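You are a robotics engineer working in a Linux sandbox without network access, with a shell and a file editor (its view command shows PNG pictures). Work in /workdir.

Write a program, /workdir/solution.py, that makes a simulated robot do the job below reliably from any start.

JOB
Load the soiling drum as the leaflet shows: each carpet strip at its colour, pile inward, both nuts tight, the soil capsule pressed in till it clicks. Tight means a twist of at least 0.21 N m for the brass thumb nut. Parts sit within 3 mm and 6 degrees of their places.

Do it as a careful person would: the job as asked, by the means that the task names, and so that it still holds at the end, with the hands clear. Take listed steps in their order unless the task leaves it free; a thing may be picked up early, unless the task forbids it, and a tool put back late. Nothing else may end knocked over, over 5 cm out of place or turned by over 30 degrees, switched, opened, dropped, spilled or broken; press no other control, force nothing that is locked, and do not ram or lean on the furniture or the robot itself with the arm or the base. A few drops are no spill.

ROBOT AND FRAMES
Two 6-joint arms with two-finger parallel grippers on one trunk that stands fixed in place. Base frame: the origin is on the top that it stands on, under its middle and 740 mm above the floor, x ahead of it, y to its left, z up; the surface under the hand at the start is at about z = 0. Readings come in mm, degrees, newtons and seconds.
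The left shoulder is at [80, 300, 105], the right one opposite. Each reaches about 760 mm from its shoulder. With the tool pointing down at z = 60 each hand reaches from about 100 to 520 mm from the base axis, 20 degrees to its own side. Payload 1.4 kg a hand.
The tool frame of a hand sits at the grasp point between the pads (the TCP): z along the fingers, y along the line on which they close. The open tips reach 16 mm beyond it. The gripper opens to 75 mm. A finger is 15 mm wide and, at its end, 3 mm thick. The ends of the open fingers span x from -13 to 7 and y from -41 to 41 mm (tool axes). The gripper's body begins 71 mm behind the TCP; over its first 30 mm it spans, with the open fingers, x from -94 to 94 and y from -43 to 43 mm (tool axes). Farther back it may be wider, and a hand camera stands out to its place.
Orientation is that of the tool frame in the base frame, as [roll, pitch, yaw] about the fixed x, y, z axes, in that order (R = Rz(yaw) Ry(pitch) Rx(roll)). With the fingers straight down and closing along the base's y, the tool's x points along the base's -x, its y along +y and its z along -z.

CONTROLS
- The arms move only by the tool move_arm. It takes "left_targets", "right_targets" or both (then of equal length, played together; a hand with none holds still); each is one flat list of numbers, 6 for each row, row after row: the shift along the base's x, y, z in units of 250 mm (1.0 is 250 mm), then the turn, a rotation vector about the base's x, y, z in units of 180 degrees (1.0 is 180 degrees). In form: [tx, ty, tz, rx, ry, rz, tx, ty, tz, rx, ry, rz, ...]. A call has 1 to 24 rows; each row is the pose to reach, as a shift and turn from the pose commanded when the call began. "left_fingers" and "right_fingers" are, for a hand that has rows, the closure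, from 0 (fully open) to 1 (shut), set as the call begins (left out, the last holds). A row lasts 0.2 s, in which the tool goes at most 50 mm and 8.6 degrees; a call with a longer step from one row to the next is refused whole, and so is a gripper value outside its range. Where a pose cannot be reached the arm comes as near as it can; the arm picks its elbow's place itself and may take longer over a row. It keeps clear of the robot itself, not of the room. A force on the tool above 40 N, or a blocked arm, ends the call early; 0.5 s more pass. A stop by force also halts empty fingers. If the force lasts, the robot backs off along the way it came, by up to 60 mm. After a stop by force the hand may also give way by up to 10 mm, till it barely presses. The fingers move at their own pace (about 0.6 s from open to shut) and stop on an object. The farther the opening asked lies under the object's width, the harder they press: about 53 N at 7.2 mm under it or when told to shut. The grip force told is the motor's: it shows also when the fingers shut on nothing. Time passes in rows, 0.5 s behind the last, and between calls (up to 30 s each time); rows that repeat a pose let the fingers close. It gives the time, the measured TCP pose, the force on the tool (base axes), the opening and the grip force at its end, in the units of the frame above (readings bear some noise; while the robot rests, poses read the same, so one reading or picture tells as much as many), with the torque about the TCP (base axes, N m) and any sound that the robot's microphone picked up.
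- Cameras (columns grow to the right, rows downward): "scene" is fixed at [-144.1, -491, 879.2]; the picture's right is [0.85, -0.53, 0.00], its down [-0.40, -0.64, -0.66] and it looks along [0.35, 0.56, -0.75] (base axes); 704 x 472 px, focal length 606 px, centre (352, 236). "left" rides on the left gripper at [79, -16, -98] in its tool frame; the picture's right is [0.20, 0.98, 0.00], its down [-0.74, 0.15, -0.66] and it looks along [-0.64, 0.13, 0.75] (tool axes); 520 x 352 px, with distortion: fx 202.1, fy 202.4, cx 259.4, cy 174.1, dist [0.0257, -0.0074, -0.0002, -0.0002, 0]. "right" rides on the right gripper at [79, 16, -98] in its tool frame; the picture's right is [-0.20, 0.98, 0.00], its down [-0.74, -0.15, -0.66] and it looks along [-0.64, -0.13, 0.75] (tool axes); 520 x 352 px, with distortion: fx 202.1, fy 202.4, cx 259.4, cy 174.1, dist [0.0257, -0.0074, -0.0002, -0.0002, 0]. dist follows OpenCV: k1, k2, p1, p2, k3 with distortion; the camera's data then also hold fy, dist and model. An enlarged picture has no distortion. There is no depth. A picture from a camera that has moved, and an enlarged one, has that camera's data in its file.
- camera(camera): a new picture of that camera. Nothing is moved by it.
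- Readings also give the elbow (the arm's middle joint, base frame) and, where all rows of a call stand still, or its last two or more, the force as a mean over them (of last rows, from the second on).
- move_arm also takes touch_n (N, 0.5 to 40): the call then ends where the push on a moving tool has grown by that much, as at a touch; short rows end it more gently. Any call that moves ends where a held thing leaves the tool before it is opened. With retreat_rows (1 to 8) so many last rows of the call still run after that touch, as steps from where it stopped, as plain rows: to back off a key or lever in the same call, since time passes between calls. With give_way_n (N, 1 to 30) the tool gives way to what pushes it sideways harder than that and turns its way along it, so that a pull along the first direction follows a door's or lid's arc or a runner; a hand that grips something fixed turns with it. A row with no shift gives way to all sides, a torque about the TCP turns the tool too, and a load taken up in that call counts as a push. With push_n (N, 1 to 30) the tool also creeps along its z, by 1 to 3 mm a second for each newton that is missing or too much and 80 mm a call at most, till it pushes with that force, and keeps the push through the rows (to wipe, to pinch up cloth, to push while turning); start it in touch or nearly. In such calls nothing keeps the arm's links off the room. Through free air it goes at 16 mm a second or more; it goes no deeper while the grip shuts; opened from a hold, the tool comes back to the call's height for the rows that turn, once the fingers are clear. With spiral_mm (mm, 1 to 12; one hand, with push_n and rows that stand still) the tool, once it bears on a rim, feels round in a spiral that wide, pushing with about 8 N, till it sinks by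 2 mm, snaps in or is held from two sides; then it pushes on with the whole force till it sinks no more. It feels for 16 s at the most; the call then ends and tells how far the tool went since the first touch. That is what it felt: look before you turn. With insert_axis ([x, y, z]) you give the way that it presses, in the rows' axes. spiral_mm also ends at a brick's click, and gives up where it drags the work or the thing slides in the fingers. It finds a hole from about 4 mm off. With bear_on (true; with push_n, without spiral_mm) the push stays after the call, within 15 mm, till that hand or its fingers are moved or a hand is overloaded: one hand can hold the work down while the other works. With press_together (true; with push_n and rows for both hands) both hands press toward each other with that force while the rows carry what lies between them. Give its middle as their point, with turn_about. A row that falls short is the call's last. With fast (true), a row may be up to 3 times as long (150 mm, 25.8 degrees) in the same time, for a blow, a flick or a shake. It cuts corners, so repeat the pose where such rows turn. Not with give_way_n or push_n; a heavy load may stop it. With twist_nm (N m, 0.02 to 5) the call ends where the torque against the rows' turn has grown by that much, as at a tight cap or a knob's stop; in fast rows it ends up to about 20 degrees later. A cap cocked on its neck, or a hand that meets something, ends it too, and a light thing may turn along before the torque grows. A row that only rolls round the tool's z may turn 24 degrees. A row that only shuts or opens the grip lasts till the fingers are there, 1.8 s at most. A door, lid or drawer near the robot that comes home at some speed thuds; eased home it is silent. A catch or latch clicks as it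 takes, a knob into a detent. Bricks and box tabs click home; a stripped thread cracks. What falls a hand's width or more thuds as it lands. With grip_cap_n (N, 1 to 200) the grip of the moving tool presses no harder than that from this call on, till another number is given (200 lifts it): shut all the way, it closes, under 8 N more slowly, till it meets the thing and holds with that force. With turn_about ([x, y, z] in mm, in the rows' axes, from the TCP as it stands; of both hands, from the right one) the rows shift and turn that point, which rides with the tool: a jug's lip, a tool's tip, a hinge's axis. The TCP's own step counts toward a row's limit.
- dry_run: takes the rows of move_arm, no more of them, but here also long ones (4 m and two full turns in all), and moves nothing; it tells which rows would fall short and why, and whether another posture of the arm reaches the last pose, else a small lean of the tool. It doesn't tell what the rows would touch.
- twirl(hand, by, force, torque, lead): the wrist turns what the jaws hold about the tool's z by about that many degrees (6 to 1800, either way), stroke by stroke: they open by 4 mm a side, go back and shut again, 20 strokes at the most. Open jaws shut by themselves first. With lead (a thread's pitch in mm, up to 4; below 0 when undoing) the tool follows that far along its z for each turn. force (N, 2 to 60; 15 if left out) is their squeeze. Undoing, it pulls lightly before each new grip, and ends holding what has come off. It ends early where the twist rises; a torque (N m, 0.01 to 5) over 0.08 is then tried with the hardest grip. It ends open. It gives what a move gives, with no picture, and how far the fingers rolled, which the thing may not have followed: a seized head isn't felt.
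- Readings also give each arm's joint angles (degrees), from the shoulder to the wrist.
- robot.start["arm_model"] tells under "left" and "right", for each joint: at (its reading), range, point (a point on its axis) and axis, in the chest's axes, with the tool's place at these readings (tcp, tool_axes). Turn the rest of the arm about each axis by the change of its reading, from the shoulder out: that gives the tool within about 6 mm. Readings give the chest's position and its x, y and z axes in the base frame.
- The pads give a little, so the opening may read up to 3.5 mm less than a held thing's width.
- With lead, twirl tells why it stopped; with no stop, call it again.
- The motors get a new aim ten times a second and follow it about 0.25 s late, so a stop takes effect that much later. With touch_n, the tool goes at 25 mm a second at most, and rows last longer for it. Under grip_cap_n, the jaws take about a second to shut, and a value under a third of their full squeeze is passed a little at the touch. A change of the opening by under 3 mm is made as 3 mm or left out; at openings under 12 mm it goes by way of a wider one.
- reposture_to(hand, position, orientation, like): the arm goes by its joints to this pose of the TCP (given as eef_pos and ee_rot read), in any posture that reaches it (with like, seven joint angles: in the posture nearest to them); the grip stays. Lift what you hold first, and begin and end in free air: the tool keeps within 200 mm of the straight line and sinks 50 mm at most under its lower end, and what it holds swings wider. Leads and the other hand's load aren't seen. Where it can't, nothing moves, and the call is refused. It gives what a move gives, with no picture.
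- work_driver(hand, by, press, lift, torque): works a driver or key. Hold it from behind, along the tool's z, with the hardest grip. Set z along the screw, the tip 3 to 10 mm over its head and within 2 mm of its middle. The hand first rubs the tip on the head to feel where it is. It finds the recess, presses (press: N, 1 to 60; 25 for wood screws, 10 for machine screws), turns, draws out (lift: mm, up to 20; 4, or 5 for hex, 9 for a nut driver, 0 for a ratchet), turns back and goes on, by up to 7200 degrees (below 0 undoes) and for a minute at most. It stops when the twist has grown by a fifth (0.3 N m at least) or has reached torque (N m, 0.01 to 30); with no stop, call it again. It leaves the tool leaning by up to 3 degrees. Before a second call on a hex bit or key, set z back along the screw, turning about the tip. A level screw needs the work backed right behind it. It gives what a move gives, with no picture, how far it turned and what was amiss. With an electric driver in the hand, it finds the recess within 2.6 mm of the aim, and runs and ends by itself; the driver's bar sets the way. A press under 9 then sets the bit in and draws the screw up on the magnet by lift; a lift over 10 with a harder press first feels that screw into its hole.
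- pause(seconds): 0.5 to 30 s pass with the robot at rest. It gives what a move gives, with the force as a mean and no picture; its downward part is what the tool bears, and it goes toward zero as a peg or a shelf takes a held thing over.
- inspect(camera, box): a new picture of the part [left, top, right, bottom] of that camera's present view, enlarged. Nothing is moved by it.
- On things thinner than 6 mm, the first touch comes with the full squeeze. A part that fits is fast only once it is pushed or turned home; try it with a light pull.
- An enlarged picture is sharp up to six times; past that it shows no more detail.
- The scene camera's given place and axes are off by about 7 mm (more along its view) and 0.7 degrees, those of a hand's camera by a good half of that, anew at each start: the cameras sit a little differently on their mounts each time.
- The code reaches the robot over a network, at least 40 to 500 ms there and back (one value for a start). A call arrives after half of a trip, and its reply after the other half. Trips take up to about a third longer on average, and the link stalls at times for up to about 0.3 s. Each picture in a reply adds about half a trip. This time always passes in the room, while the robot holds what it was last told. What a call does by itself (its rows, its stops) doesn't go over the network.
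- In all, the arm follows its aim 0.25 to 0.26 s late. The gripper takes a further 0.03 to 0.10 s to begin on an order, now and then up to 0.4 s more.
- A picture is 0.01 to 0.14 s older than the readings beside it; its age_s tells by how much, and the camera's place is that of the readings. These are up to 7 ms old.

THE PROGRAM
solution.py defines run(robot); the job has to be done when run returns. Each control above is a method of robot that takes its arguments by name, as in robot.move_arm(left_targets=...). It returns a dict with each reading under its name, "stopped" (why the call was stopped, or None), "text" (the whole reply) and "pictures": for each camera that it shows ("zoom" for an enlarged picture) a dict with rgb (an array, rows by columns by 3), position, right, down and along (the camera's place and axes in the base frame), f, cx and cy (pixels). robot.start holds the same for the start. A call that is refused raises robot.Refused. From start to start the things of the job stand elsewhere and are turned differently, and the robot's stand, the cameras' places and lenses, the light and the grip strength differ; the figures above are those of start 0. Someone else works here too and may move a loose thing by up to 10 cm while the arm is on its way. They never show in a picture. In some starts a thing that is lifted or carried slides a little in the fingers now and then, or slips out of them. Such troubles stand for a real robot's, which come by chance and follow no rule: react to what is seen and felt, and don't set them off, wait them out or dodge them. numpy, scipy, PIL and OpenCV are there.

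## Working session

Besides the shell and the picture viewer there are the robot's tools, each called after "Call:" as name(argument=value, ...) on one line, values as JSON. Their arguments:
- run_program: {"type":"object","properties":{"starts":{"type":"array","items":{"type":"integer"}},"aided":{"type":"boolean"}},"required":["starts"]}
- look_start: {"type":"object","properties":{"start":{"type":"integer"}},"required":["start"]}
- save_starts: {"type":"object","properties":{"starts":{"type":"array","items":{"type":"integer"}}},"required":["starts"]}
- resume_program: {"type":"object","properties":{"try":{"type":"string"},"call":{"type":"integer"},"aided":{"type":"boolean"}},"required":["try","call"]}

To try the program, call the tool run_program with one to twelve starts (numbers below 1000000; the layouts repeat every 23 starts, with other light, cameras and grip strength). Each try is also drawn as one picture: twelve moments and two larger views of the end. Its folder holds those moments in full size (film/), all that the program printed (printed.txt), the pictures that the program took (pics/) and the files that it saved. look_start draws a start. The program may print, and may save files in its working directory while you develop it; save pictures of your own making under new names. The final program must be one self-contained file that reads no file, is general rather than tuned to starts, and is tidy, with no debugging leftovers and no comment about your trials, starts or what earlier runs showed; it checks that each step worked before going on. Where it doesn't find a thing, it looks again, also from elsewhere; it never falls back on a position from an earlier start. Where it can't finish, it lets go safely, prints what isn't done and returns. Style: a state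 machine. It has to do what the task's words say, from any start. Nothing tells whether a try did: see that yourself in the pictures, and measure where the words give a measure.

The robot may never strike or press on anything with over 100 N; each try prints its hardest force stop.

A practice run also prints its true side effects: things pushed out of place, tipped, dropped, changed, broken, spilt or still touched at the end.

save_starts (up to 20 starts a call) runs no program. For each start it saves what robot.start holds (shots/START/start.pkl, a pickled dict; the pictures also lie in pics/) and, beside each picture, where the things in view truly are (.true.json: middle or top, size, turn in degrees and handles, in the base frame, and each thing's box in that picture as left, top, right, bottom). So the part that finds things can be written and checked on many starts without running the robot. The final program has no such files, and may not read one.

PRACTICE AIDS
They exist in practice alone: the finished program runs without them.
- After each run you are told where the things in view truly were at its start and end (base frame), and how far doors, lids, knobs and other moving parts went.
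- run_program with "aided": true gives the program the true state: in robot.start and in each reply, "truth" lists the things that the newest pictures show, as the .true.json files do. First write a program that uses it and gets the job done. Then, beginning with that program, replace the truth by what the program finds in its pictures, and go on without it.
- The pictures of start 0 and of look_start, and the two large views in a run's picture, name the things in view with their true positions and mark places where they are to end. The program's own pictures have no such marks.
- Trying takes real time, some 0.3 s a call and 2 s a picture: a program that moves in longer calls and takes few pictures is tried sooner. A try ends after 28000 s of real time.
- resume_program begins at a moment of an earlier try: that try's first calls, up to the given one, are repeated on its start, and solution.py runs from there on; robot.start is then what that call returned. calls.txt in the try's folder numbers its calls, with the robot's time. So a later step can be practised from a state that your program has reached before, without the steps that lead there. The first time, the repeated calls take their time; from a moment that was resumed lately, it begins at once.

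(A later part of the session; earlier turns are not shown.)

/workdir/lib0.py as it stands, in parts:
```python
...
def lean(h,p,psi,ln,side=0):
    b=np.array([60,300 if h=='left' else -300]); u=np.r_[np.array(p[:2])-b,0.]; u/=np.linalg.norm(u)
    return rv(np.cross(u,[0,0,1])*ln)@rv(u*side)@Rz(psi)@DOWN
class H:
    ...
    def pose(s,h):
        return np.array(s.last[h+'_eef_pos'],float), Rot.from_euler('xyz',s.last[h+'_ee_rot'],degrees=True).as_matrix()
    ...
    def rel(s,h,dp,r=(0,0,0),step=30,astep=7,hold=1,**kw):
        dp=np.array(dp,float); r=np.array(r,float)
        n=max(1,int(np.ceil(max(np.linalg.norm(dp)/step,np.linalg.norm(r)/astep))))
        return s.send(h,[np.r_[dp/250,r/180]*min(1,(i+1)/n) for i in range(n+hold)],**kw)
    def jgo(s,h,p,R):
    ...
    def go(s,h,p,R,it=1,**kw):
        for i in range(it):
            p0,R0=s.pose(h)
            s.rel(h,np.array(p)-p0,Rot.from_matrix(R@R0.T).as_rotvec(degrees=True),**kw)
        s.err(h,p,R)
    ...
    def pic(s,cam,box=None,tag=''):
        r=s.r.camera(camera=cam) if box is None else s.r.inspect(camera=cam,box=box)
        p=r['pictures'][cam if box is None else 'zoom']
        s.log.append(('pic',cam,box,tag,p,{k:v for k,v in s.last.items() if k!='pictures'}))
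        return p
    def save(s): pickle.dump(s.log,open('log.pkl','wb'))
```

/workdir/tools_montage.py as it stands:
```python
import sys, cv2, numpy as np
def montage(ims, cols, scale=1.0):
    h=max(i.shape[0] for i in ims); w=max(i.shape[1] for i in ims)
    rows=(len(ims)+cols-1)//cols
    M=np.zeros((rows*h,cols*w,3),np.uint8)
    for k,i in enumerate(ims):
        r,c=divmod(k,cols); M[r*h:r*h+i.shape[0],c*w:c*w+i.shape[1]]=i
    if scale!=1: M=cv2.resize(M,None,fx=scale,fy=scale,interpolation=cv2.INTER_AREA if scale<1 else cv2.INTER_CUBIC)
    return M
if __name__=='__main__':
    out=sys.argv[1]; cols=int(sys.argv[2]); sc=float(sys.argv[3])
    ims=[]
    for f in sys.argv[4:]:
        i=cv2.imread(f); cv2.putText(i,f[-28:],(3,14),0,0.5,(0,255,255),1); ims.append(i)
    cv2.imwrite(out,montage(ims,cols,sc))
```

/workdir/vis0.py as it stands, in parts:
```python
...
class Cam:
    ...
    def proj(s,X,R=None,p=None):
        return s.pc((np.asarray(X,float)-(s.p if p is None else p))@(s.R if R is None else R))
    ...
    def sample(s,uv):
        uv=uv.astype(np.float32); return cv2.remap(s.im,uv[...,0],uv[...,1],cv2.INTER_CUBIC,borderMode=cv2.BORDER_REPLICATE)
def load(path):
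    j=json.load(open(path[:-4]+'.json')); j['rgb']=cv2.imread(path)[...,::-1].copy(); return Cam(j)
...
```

```bash
cd /workdir; cat lib0.py > solution.py; cat >> solution.py <<'E'
def box(u,v,z): return [u-260/z,v-176/z,u+260/z,v+176/z]
def zoom_at(h,hand,X,z,tag):
    p,R=h.pose(hand); sg=1 if hand=='left' else -1
    pc=p+R@[78.6,-16.6*sg,-97.8]; A=np.array([[.204*sg,.979,0],[-.738,.153*sg,-.657],[-.643,.134*sg,.754]])
    y=A@R.T@(np.array(X)-pc); u=259.4+202*y[0]/y[2]; v=174+202*y[1]/y[2]
    u=np.clip(u,260/z,520-260/z); v=np.clip(v,176/z,352-176/z)
    h.pic(hand,box(u,v,z),tag)
def run(robot):
    h=H(robot)
    for hand,sg in (('left',1),('right',-1)):
        p=[390,300*sg,190]; h.jgo(hand,p,lean(hand,p,0,15))
    def at(hand,p,psi,ln,sd=0):
        R=lean(hand,p,psi,ln,sd); h.jgo(hand,p,R); h.go(hand,p,R)
    at('right',[200,-200,120],30,5)
    for f in (0,.5,.8,1):
        h.rel('right',[0,0,0],right_fingers=f,hold=5); h.pic('right',box(260,175,3),'fing'); print(h.last['right_width'])
    h.rel('right',[0,0,0],right_fingers=0,hold=5)
    at('right',[135,-110,90],60,0); h.pic('right'); zoom_at(h,'right',[125,-109,19],3,'tumb')
    at('right',[240,-125,70],40,0); h.pic('right'); zoom_at(h,'right',[239,-129,10],4,'nut')
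    at('right',[390,-125,110],60,15); h.pic('right'); zoom_at(h,'right',[374,-139,20],4,'knob'); zoom_at(h,'right',[374,-53,3],4,'hole')
    at('right',[390,-300,190],0,15)
    at('left',[240,440,130],30,0); h.pic('left'); zoom_at(h,'left',[240,440,40],3,'caps')
    at('left',[390,540,100],30,0); h.pic('left'); zoom_at(h,'left',[383,470,10],3,'ring')
    at('left',[330,330,150],0,0); h.pic('left'); zoom_at(h,'left',[312,285,60],3,'strip'); zoom_at(h,'left',[312,375,60],3,'strip')
    at('left',[312,285,130],-90,5); h.pic('left'); zoom_at(h,'left',[312,285,70],3,'strip')
    at('left',[312,285,130],90,5); h.pic('left'); zoom_at(h,'left',[312,285,70],3,'strip')
    at('left',[330,150,170],-39,10)
    at('left',[180,120,110],-50,0)
    for f in (0,.5,.8,1):
        h.rel('left',[0,0,0],left_fingers=f,hold=5); h.pic('left',box(260,175,3),'fing'); print(h.last['left_width'])
    at('left',[180,120,165],-50,10)
    at('left',[295,110,165],-30,8); h.rel('left',[0,0,0],left_fingers=0.5,hold=5); h.pic('left')
    at('right',[290,-110,190],85,35); h.pic('right'); zoom_at(h,'right',[295,110,190],2.5,'lfing'); h.pic('scene',[330,100,470,260])
    at('left',[295,110,165],-90,8); h.pic('left');  zoom_at(h,'right',[295,110,190],2.5,'lfing'); h.pic('scene',[330,100,470,260])
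    at('left',[295,110,165],0,8); h.pic('left');  zoom_at(h,'right',[295,110,190],2.5,'lfing'); h.pic('scene',[330,100,470,260])
    h.save()
E
```

```text
(no output)
```

Call:
run_program(starts=[1])

```text
start 1: the program ran to its end; ended at 90 s after 82 calls; force stops 0; side effects: none; picture: runs/006_start1/film.png
truly, at the start (base frame, mm): cream carpet strip middle [312.0, 285.0, 48.0], turned -90.0 degrees; red carpet strip middle [312.0, 375.0, 48.0], turned -90.0 degrees; cream carpet strip middle [358.0, 285.0, 48.0], turned -90.0 degrees; red carpet strip middle [358.0, 375.0, 48.0], turned -90.0 degrees; cream carpet strip middle [404.0, 285.0, 48.0], turned -90.0 degrees; red carpet strip middle [404.0, 375.0, 48.0], turned -90.0 degrees; studded tumbler middle [125.0, -109.0, 19.0], turned -118.0 degrees; orange seal ring middle [383.0, 538.0, 8.0], turned -92.0 degrees; clear drum lid middle [374.0, -139.0, 17.0], turned -91.0 degrees; brass thumb nut middle [138.0, 39.0, 10.0], turned -102.0 degrees; brass thumb nut middle [239.0, -129.0, 10.0], turned -107.0 degrees; soil capsule middle [240.0, 440.0, 34.0], turned -90.0 degrees; notebook middle [575.0, -370.0, 7.0], turned -86.0 degrees; soiling drum middle [295.0, 110.0, 61.0], turned -90.0 degrees; leaflet middle [588.0, 110.0, 133.0], turned -90.0 degrees
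truly, at the end (base frame, mm): cream carpet strip middle [312.0, 285.0, 48.0], turned -90.0 degrees; red carpet strip middle [312.0, 375.0, 48.0], turned -90.0 degrees; cream carpet strip middle [358.0, 285.0, 48.0], turned -90.0 degrees; red carpet strip middle [358.0, 375.0, 48.0], turned -90.0 degrees; cream carpet strip middle [404.0, 285.0, 48.0], turned -90.0 degrees; red carpet strip middle [404.0, 375.0, 48.0], turned -90.0 degrees; studded tumbler middle [125.0, -109.0, 19.0], turned -118.0 degrees; orange seal ring middle [383.0, 538.0, 8.0], turned -92.0 degrees; clear drum lid middle [374.0, -139.0, 17.0], turned -91.0 degrees; brass thumb nut middle [138.0, 39.0, 10.0], turned -102.0 degrees; soil capsule middle [240.0, 440.0, 34.0], turned -90.0 degrees; soiling drum middle [295.0, 110.0, 61.0], turned -90.0 degrees; leaflet middle [588.0, 110.0, 133.0], turned -90.0 degrees; notebook middle [575.0, -370.0, 7.0], turned -86.0 degrees
right err [0.9 0.3 0.9] [ 0.  -0.  -0.2] F [1.2, -1.3, 0.7]
75.0
38.1
15.0
0.0
right err [ 0.  -0.3 -0.4] [ 0.2  0.1 -0.2] F [-0.5, -1.6, -1.0]
right err [0.  0.8 0.8] [ 0.2 -0.1  0. ] F [-1.5, -1.1, -0.6]
right err [1.2 1.1 0.3] [ 0.1 -0.2 -0. ] F [-0.3, 0.3, 0.8]
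right err [ 0.6  0.1 -0.1] [ 0.2 -0.  -0. ] F [0.5, -0.6, -0.2]
left err [ 0.4  0.4 -0.3] [ 0.1  0.2 -0. ] F [0.4, 1.2, 0.2]
unreachable [390, 540, 100] [-35.436189    44.13362146  49.15115351  86.71495638  90.00098554
  -5.44142997] 0.00023987136356517672
left err [-2.1 -0.7  3.3] [ 0.3 -0.6  0. ] F [-0.8, -1.5, -1.0]
left err [-0.6  0.3 -0.5] [-0.2  0.  -0. ] F [0.3, 0.8, 0.7]
left err [-0.3 -0.8  0. ] [0.2 0.1 0. ] F [-1.4, 0.5, -0.4]
left err [ 0.8 -0.5  0. ] [-0.   0.2 -0.2] F [0.4, -0.7, -0.7]
left err [-0.2 -0.4  0.1] [ 0.  -0.1  0.1] F [0.8, 1.2, 0.1]
left err [-0.1  0.4  0.1] [-0.1 -0.1 -0.2] F [0.1, -0.2, 0.6]
75.0
38.1
15.0
0.0
left err [-0.3  0.2  1. ] [-0.1 -0.3  0.1] F [0.3, -0.2, 0.4]
left err [-0.3 -0.3 -0.6] [ 0.3  0.3 -0.2] F [-2.5, 1.9, -1.0]
right err [-0.5  0.4 -0.9] [ 0.3 -0.1  0.2] F [0.5, 0.2, 0.0]
left err [-0.4 -0.2 -0.2] [-0.2 -0.1  0.1] F [0.3, -0.4, 0.5]
left err [ 0.3 -0.6  0.2] [ 0.1 -0.2  0.1] F [0.4, -0.8, 0.9]
```

```bash
cd /workdir; d=$(ls -d runs/* | tail -1); ls $d/pics/*.png | xargs -n1 basename | tr '\n' ' '; python3 tools_montage.py v/a.png 4 0.95 $(ls $d/pics/*.png | tail -n +8 | head -20)
```

```text
000_left.png 000_right.png 000_scene.png 007_zoom.png 010_zoom.png 012_zoom.png 014_zoom.png 019_right.png 020_zoom.png 024_right.png 025_zoom.png 028_right.png 029_zoom.png 030_zoom.png 036_left.png 037_zoom.png 040_left.png 041_zoom.png 044_left.png 045_zoom.png 046_zoom.png 050_left.png 051_zoom.png 056_left.png 057_zoom.png 065_zoom.png 067_zoom.png 069_zoom.png 072_zoom.png 079_left.png 083_right.png 084_zoom.png 085_zoom.png 088_left.png 090_zoom.png 091_zoom.png 094_left.png 095_zoom.png 096_zoom.png 
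```

View /workdir/v/a.png

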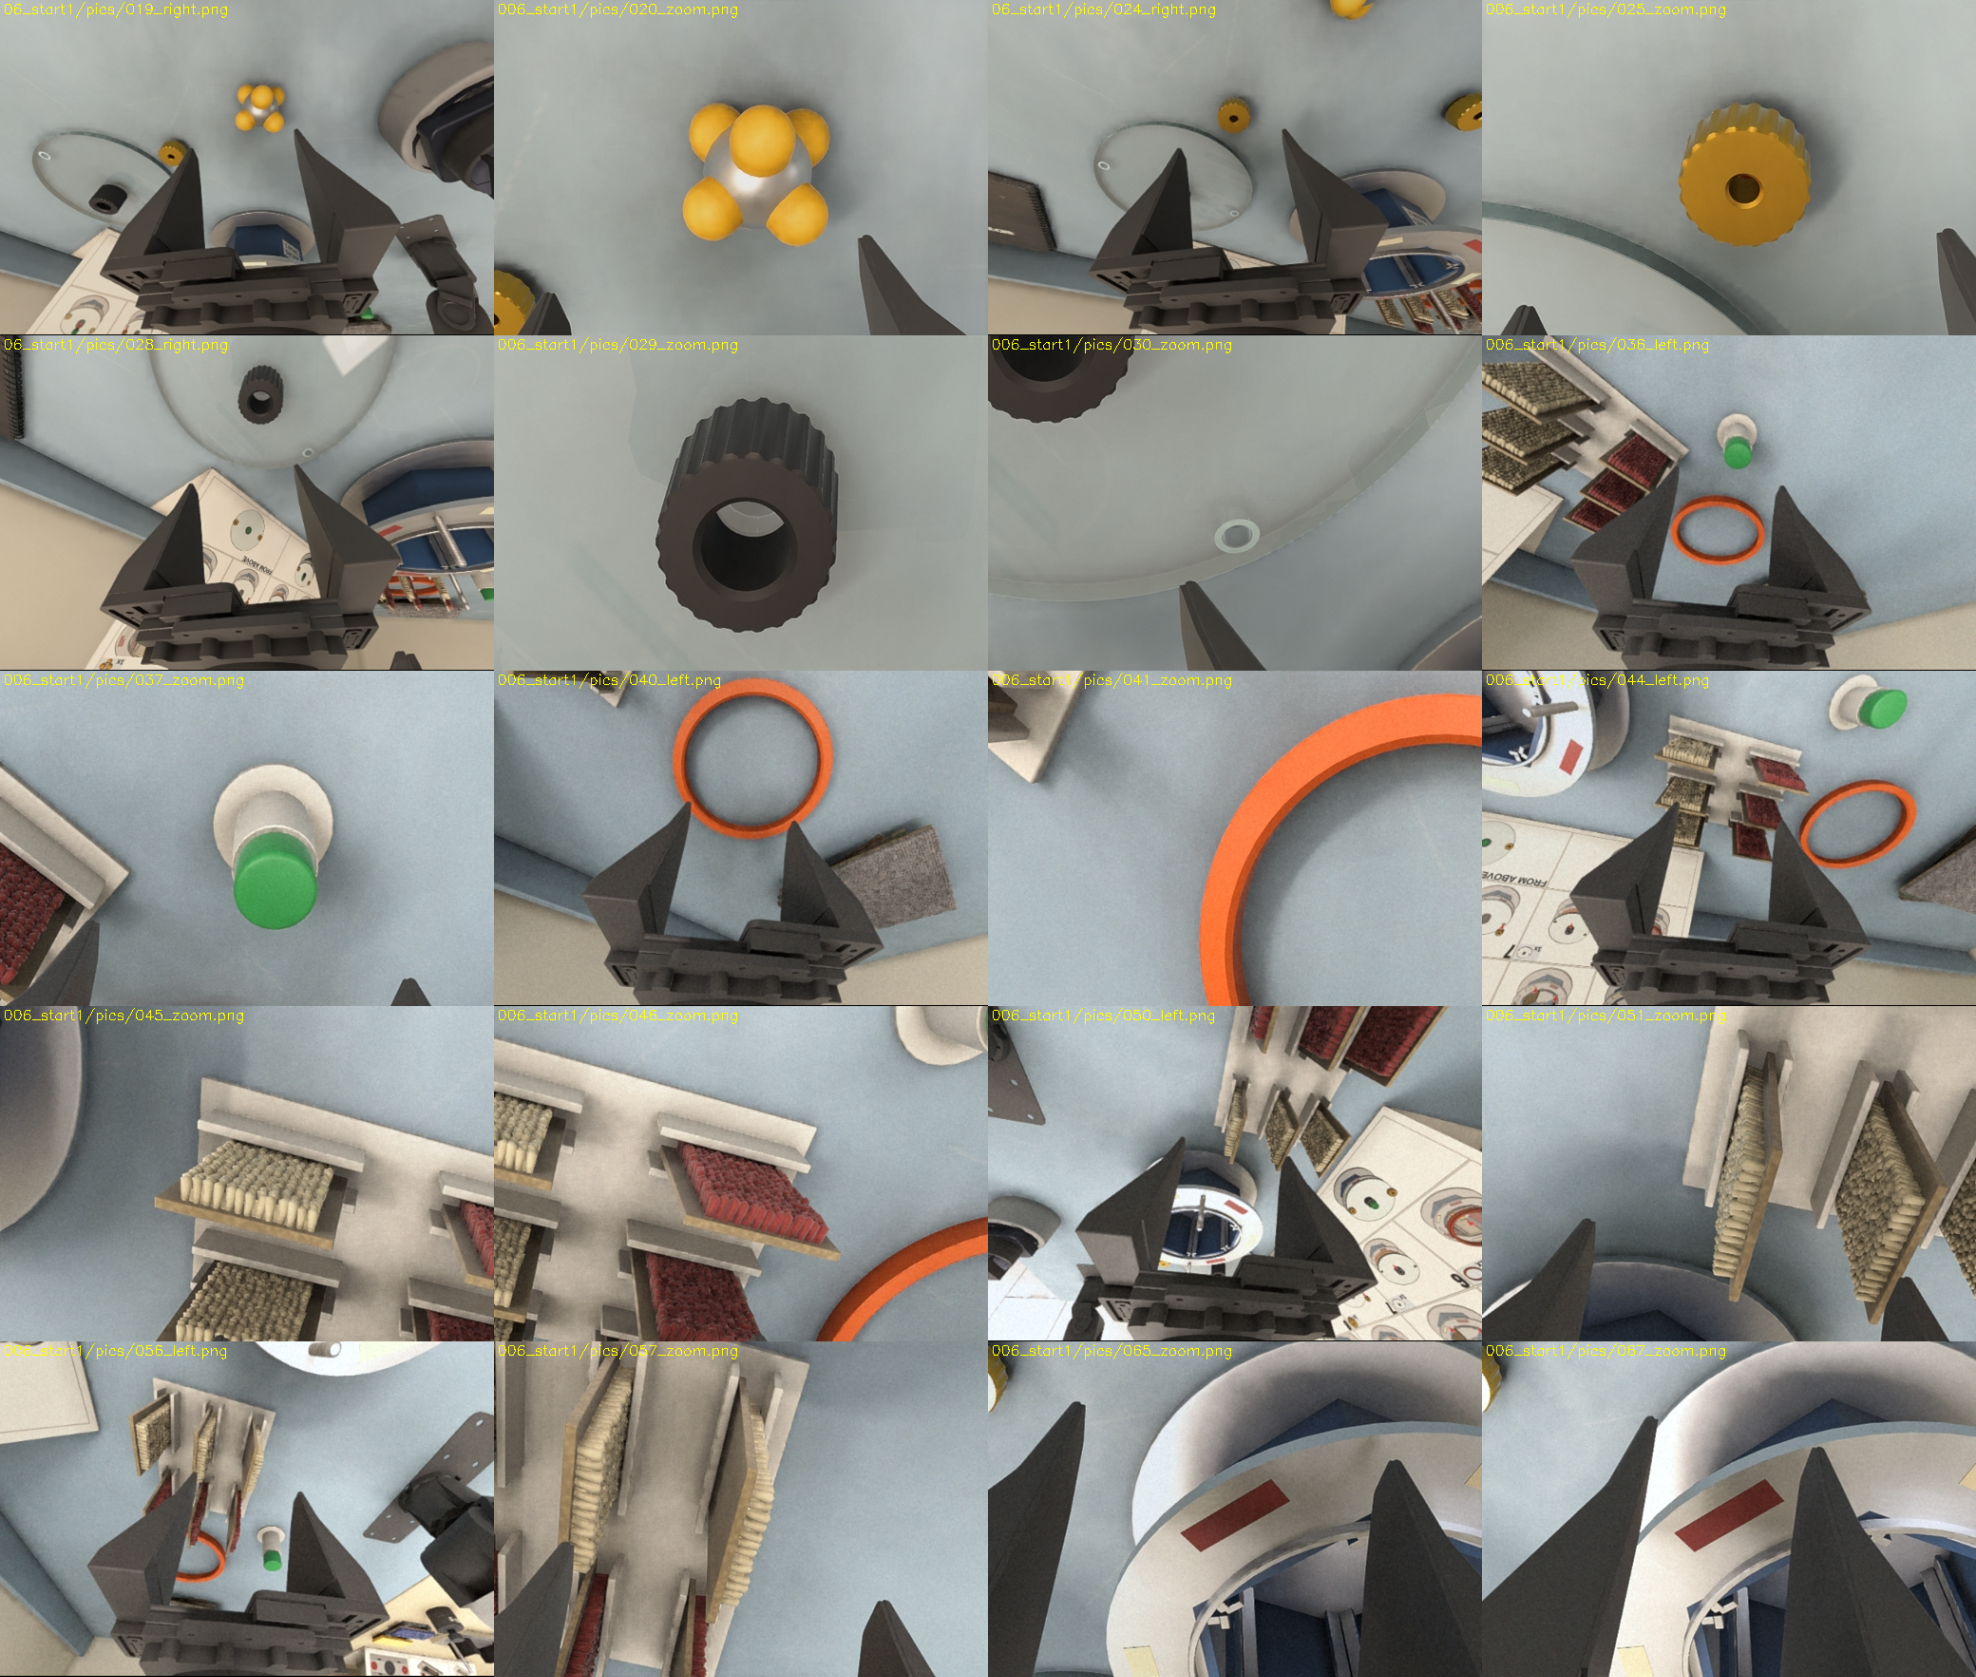

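```bash
cd /workdir; d=runs/006_start1; python3 tools_montage.py v/a.png 3 0.95 $d/pics/0{84,90,95,85,91,96,07,12,14}_zoom.png
```

```text
(no output)
```

View /workdir/v/a.png

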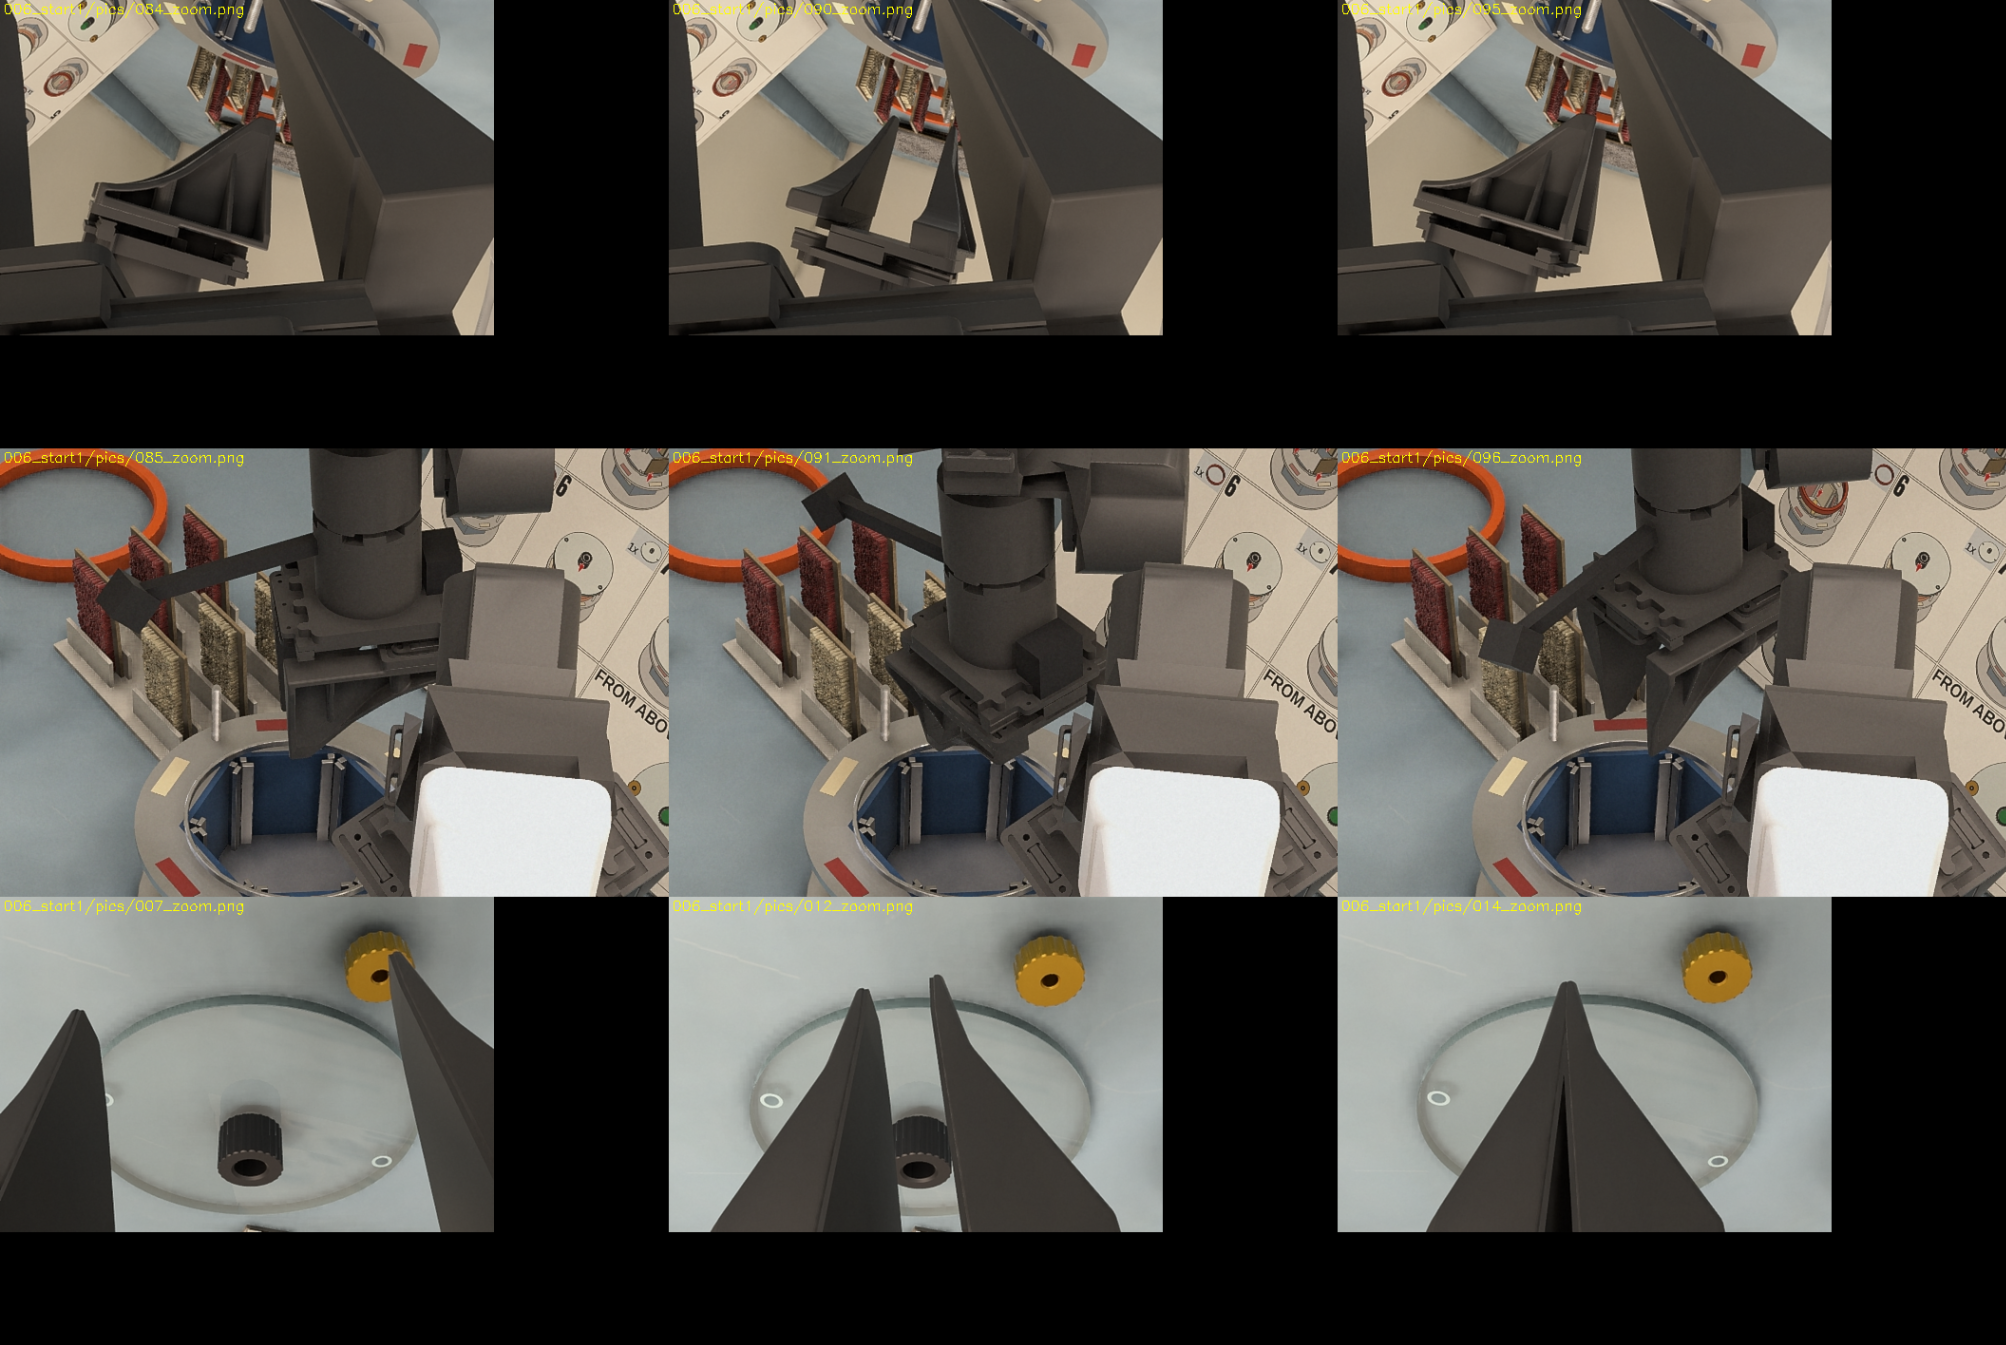

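```bash
cd /workdir; cat > m4.py <<'E'
from drumfit import *
from tools_montage import montage
L=[e for e in pickle.load(open('runs/006_start1/log.pkl','rb')) if e[0]=='pic']
def nominal(h):
    s=1 if h=='left' else -1
    a=-np.array([78.6,-16.45*s,-97.9]); a=np.array([-.643,.1335*s,.7541]); r=np.array([.2033*s,.9791,0]); d=np.cross(a,r)
    u,_,v=np.linalg.svd(np.c_[r,d,a]); return np.array([78.6,-16.4*s,-97.8]),u@v
ims=[]
for e in L:
    if e[3]!='fing': continue
    h=e[1]; c=Cam(e[4]); c.p,c.R=nominal(h); w=e[5][h+'_width']
    # rectify on plane x=7
    y,z=np.meshgrid(np.arange(-50,50,.1),np.arange(25,-25,-.1))
    im=np.clip(c.sample(c.proj(np.stack([0*y+7,y,z],-1)))*1.5,0,255).astype(np.uint8)
    for zz in range(-20,25,5): im[int((25-zz)*10),::4]=(0,255,0); cv2.putText(im,str(zz),(0,int((25-zz)*10)),0,.4,(0,255,0))
    for yy in range(-45,50,5): im[::4,int((yy+50)*10)]=(0,255,0); cv2.putText(im,str(yy),(int((yy+50)*10),12),0,.4,(0,255,0))
    ims.append(im)
save('v/a.png',montage([ims[i] for i in(0,4,2,6,3,7)],2))
E
python3 m4.py
```

```text
(no output)
```

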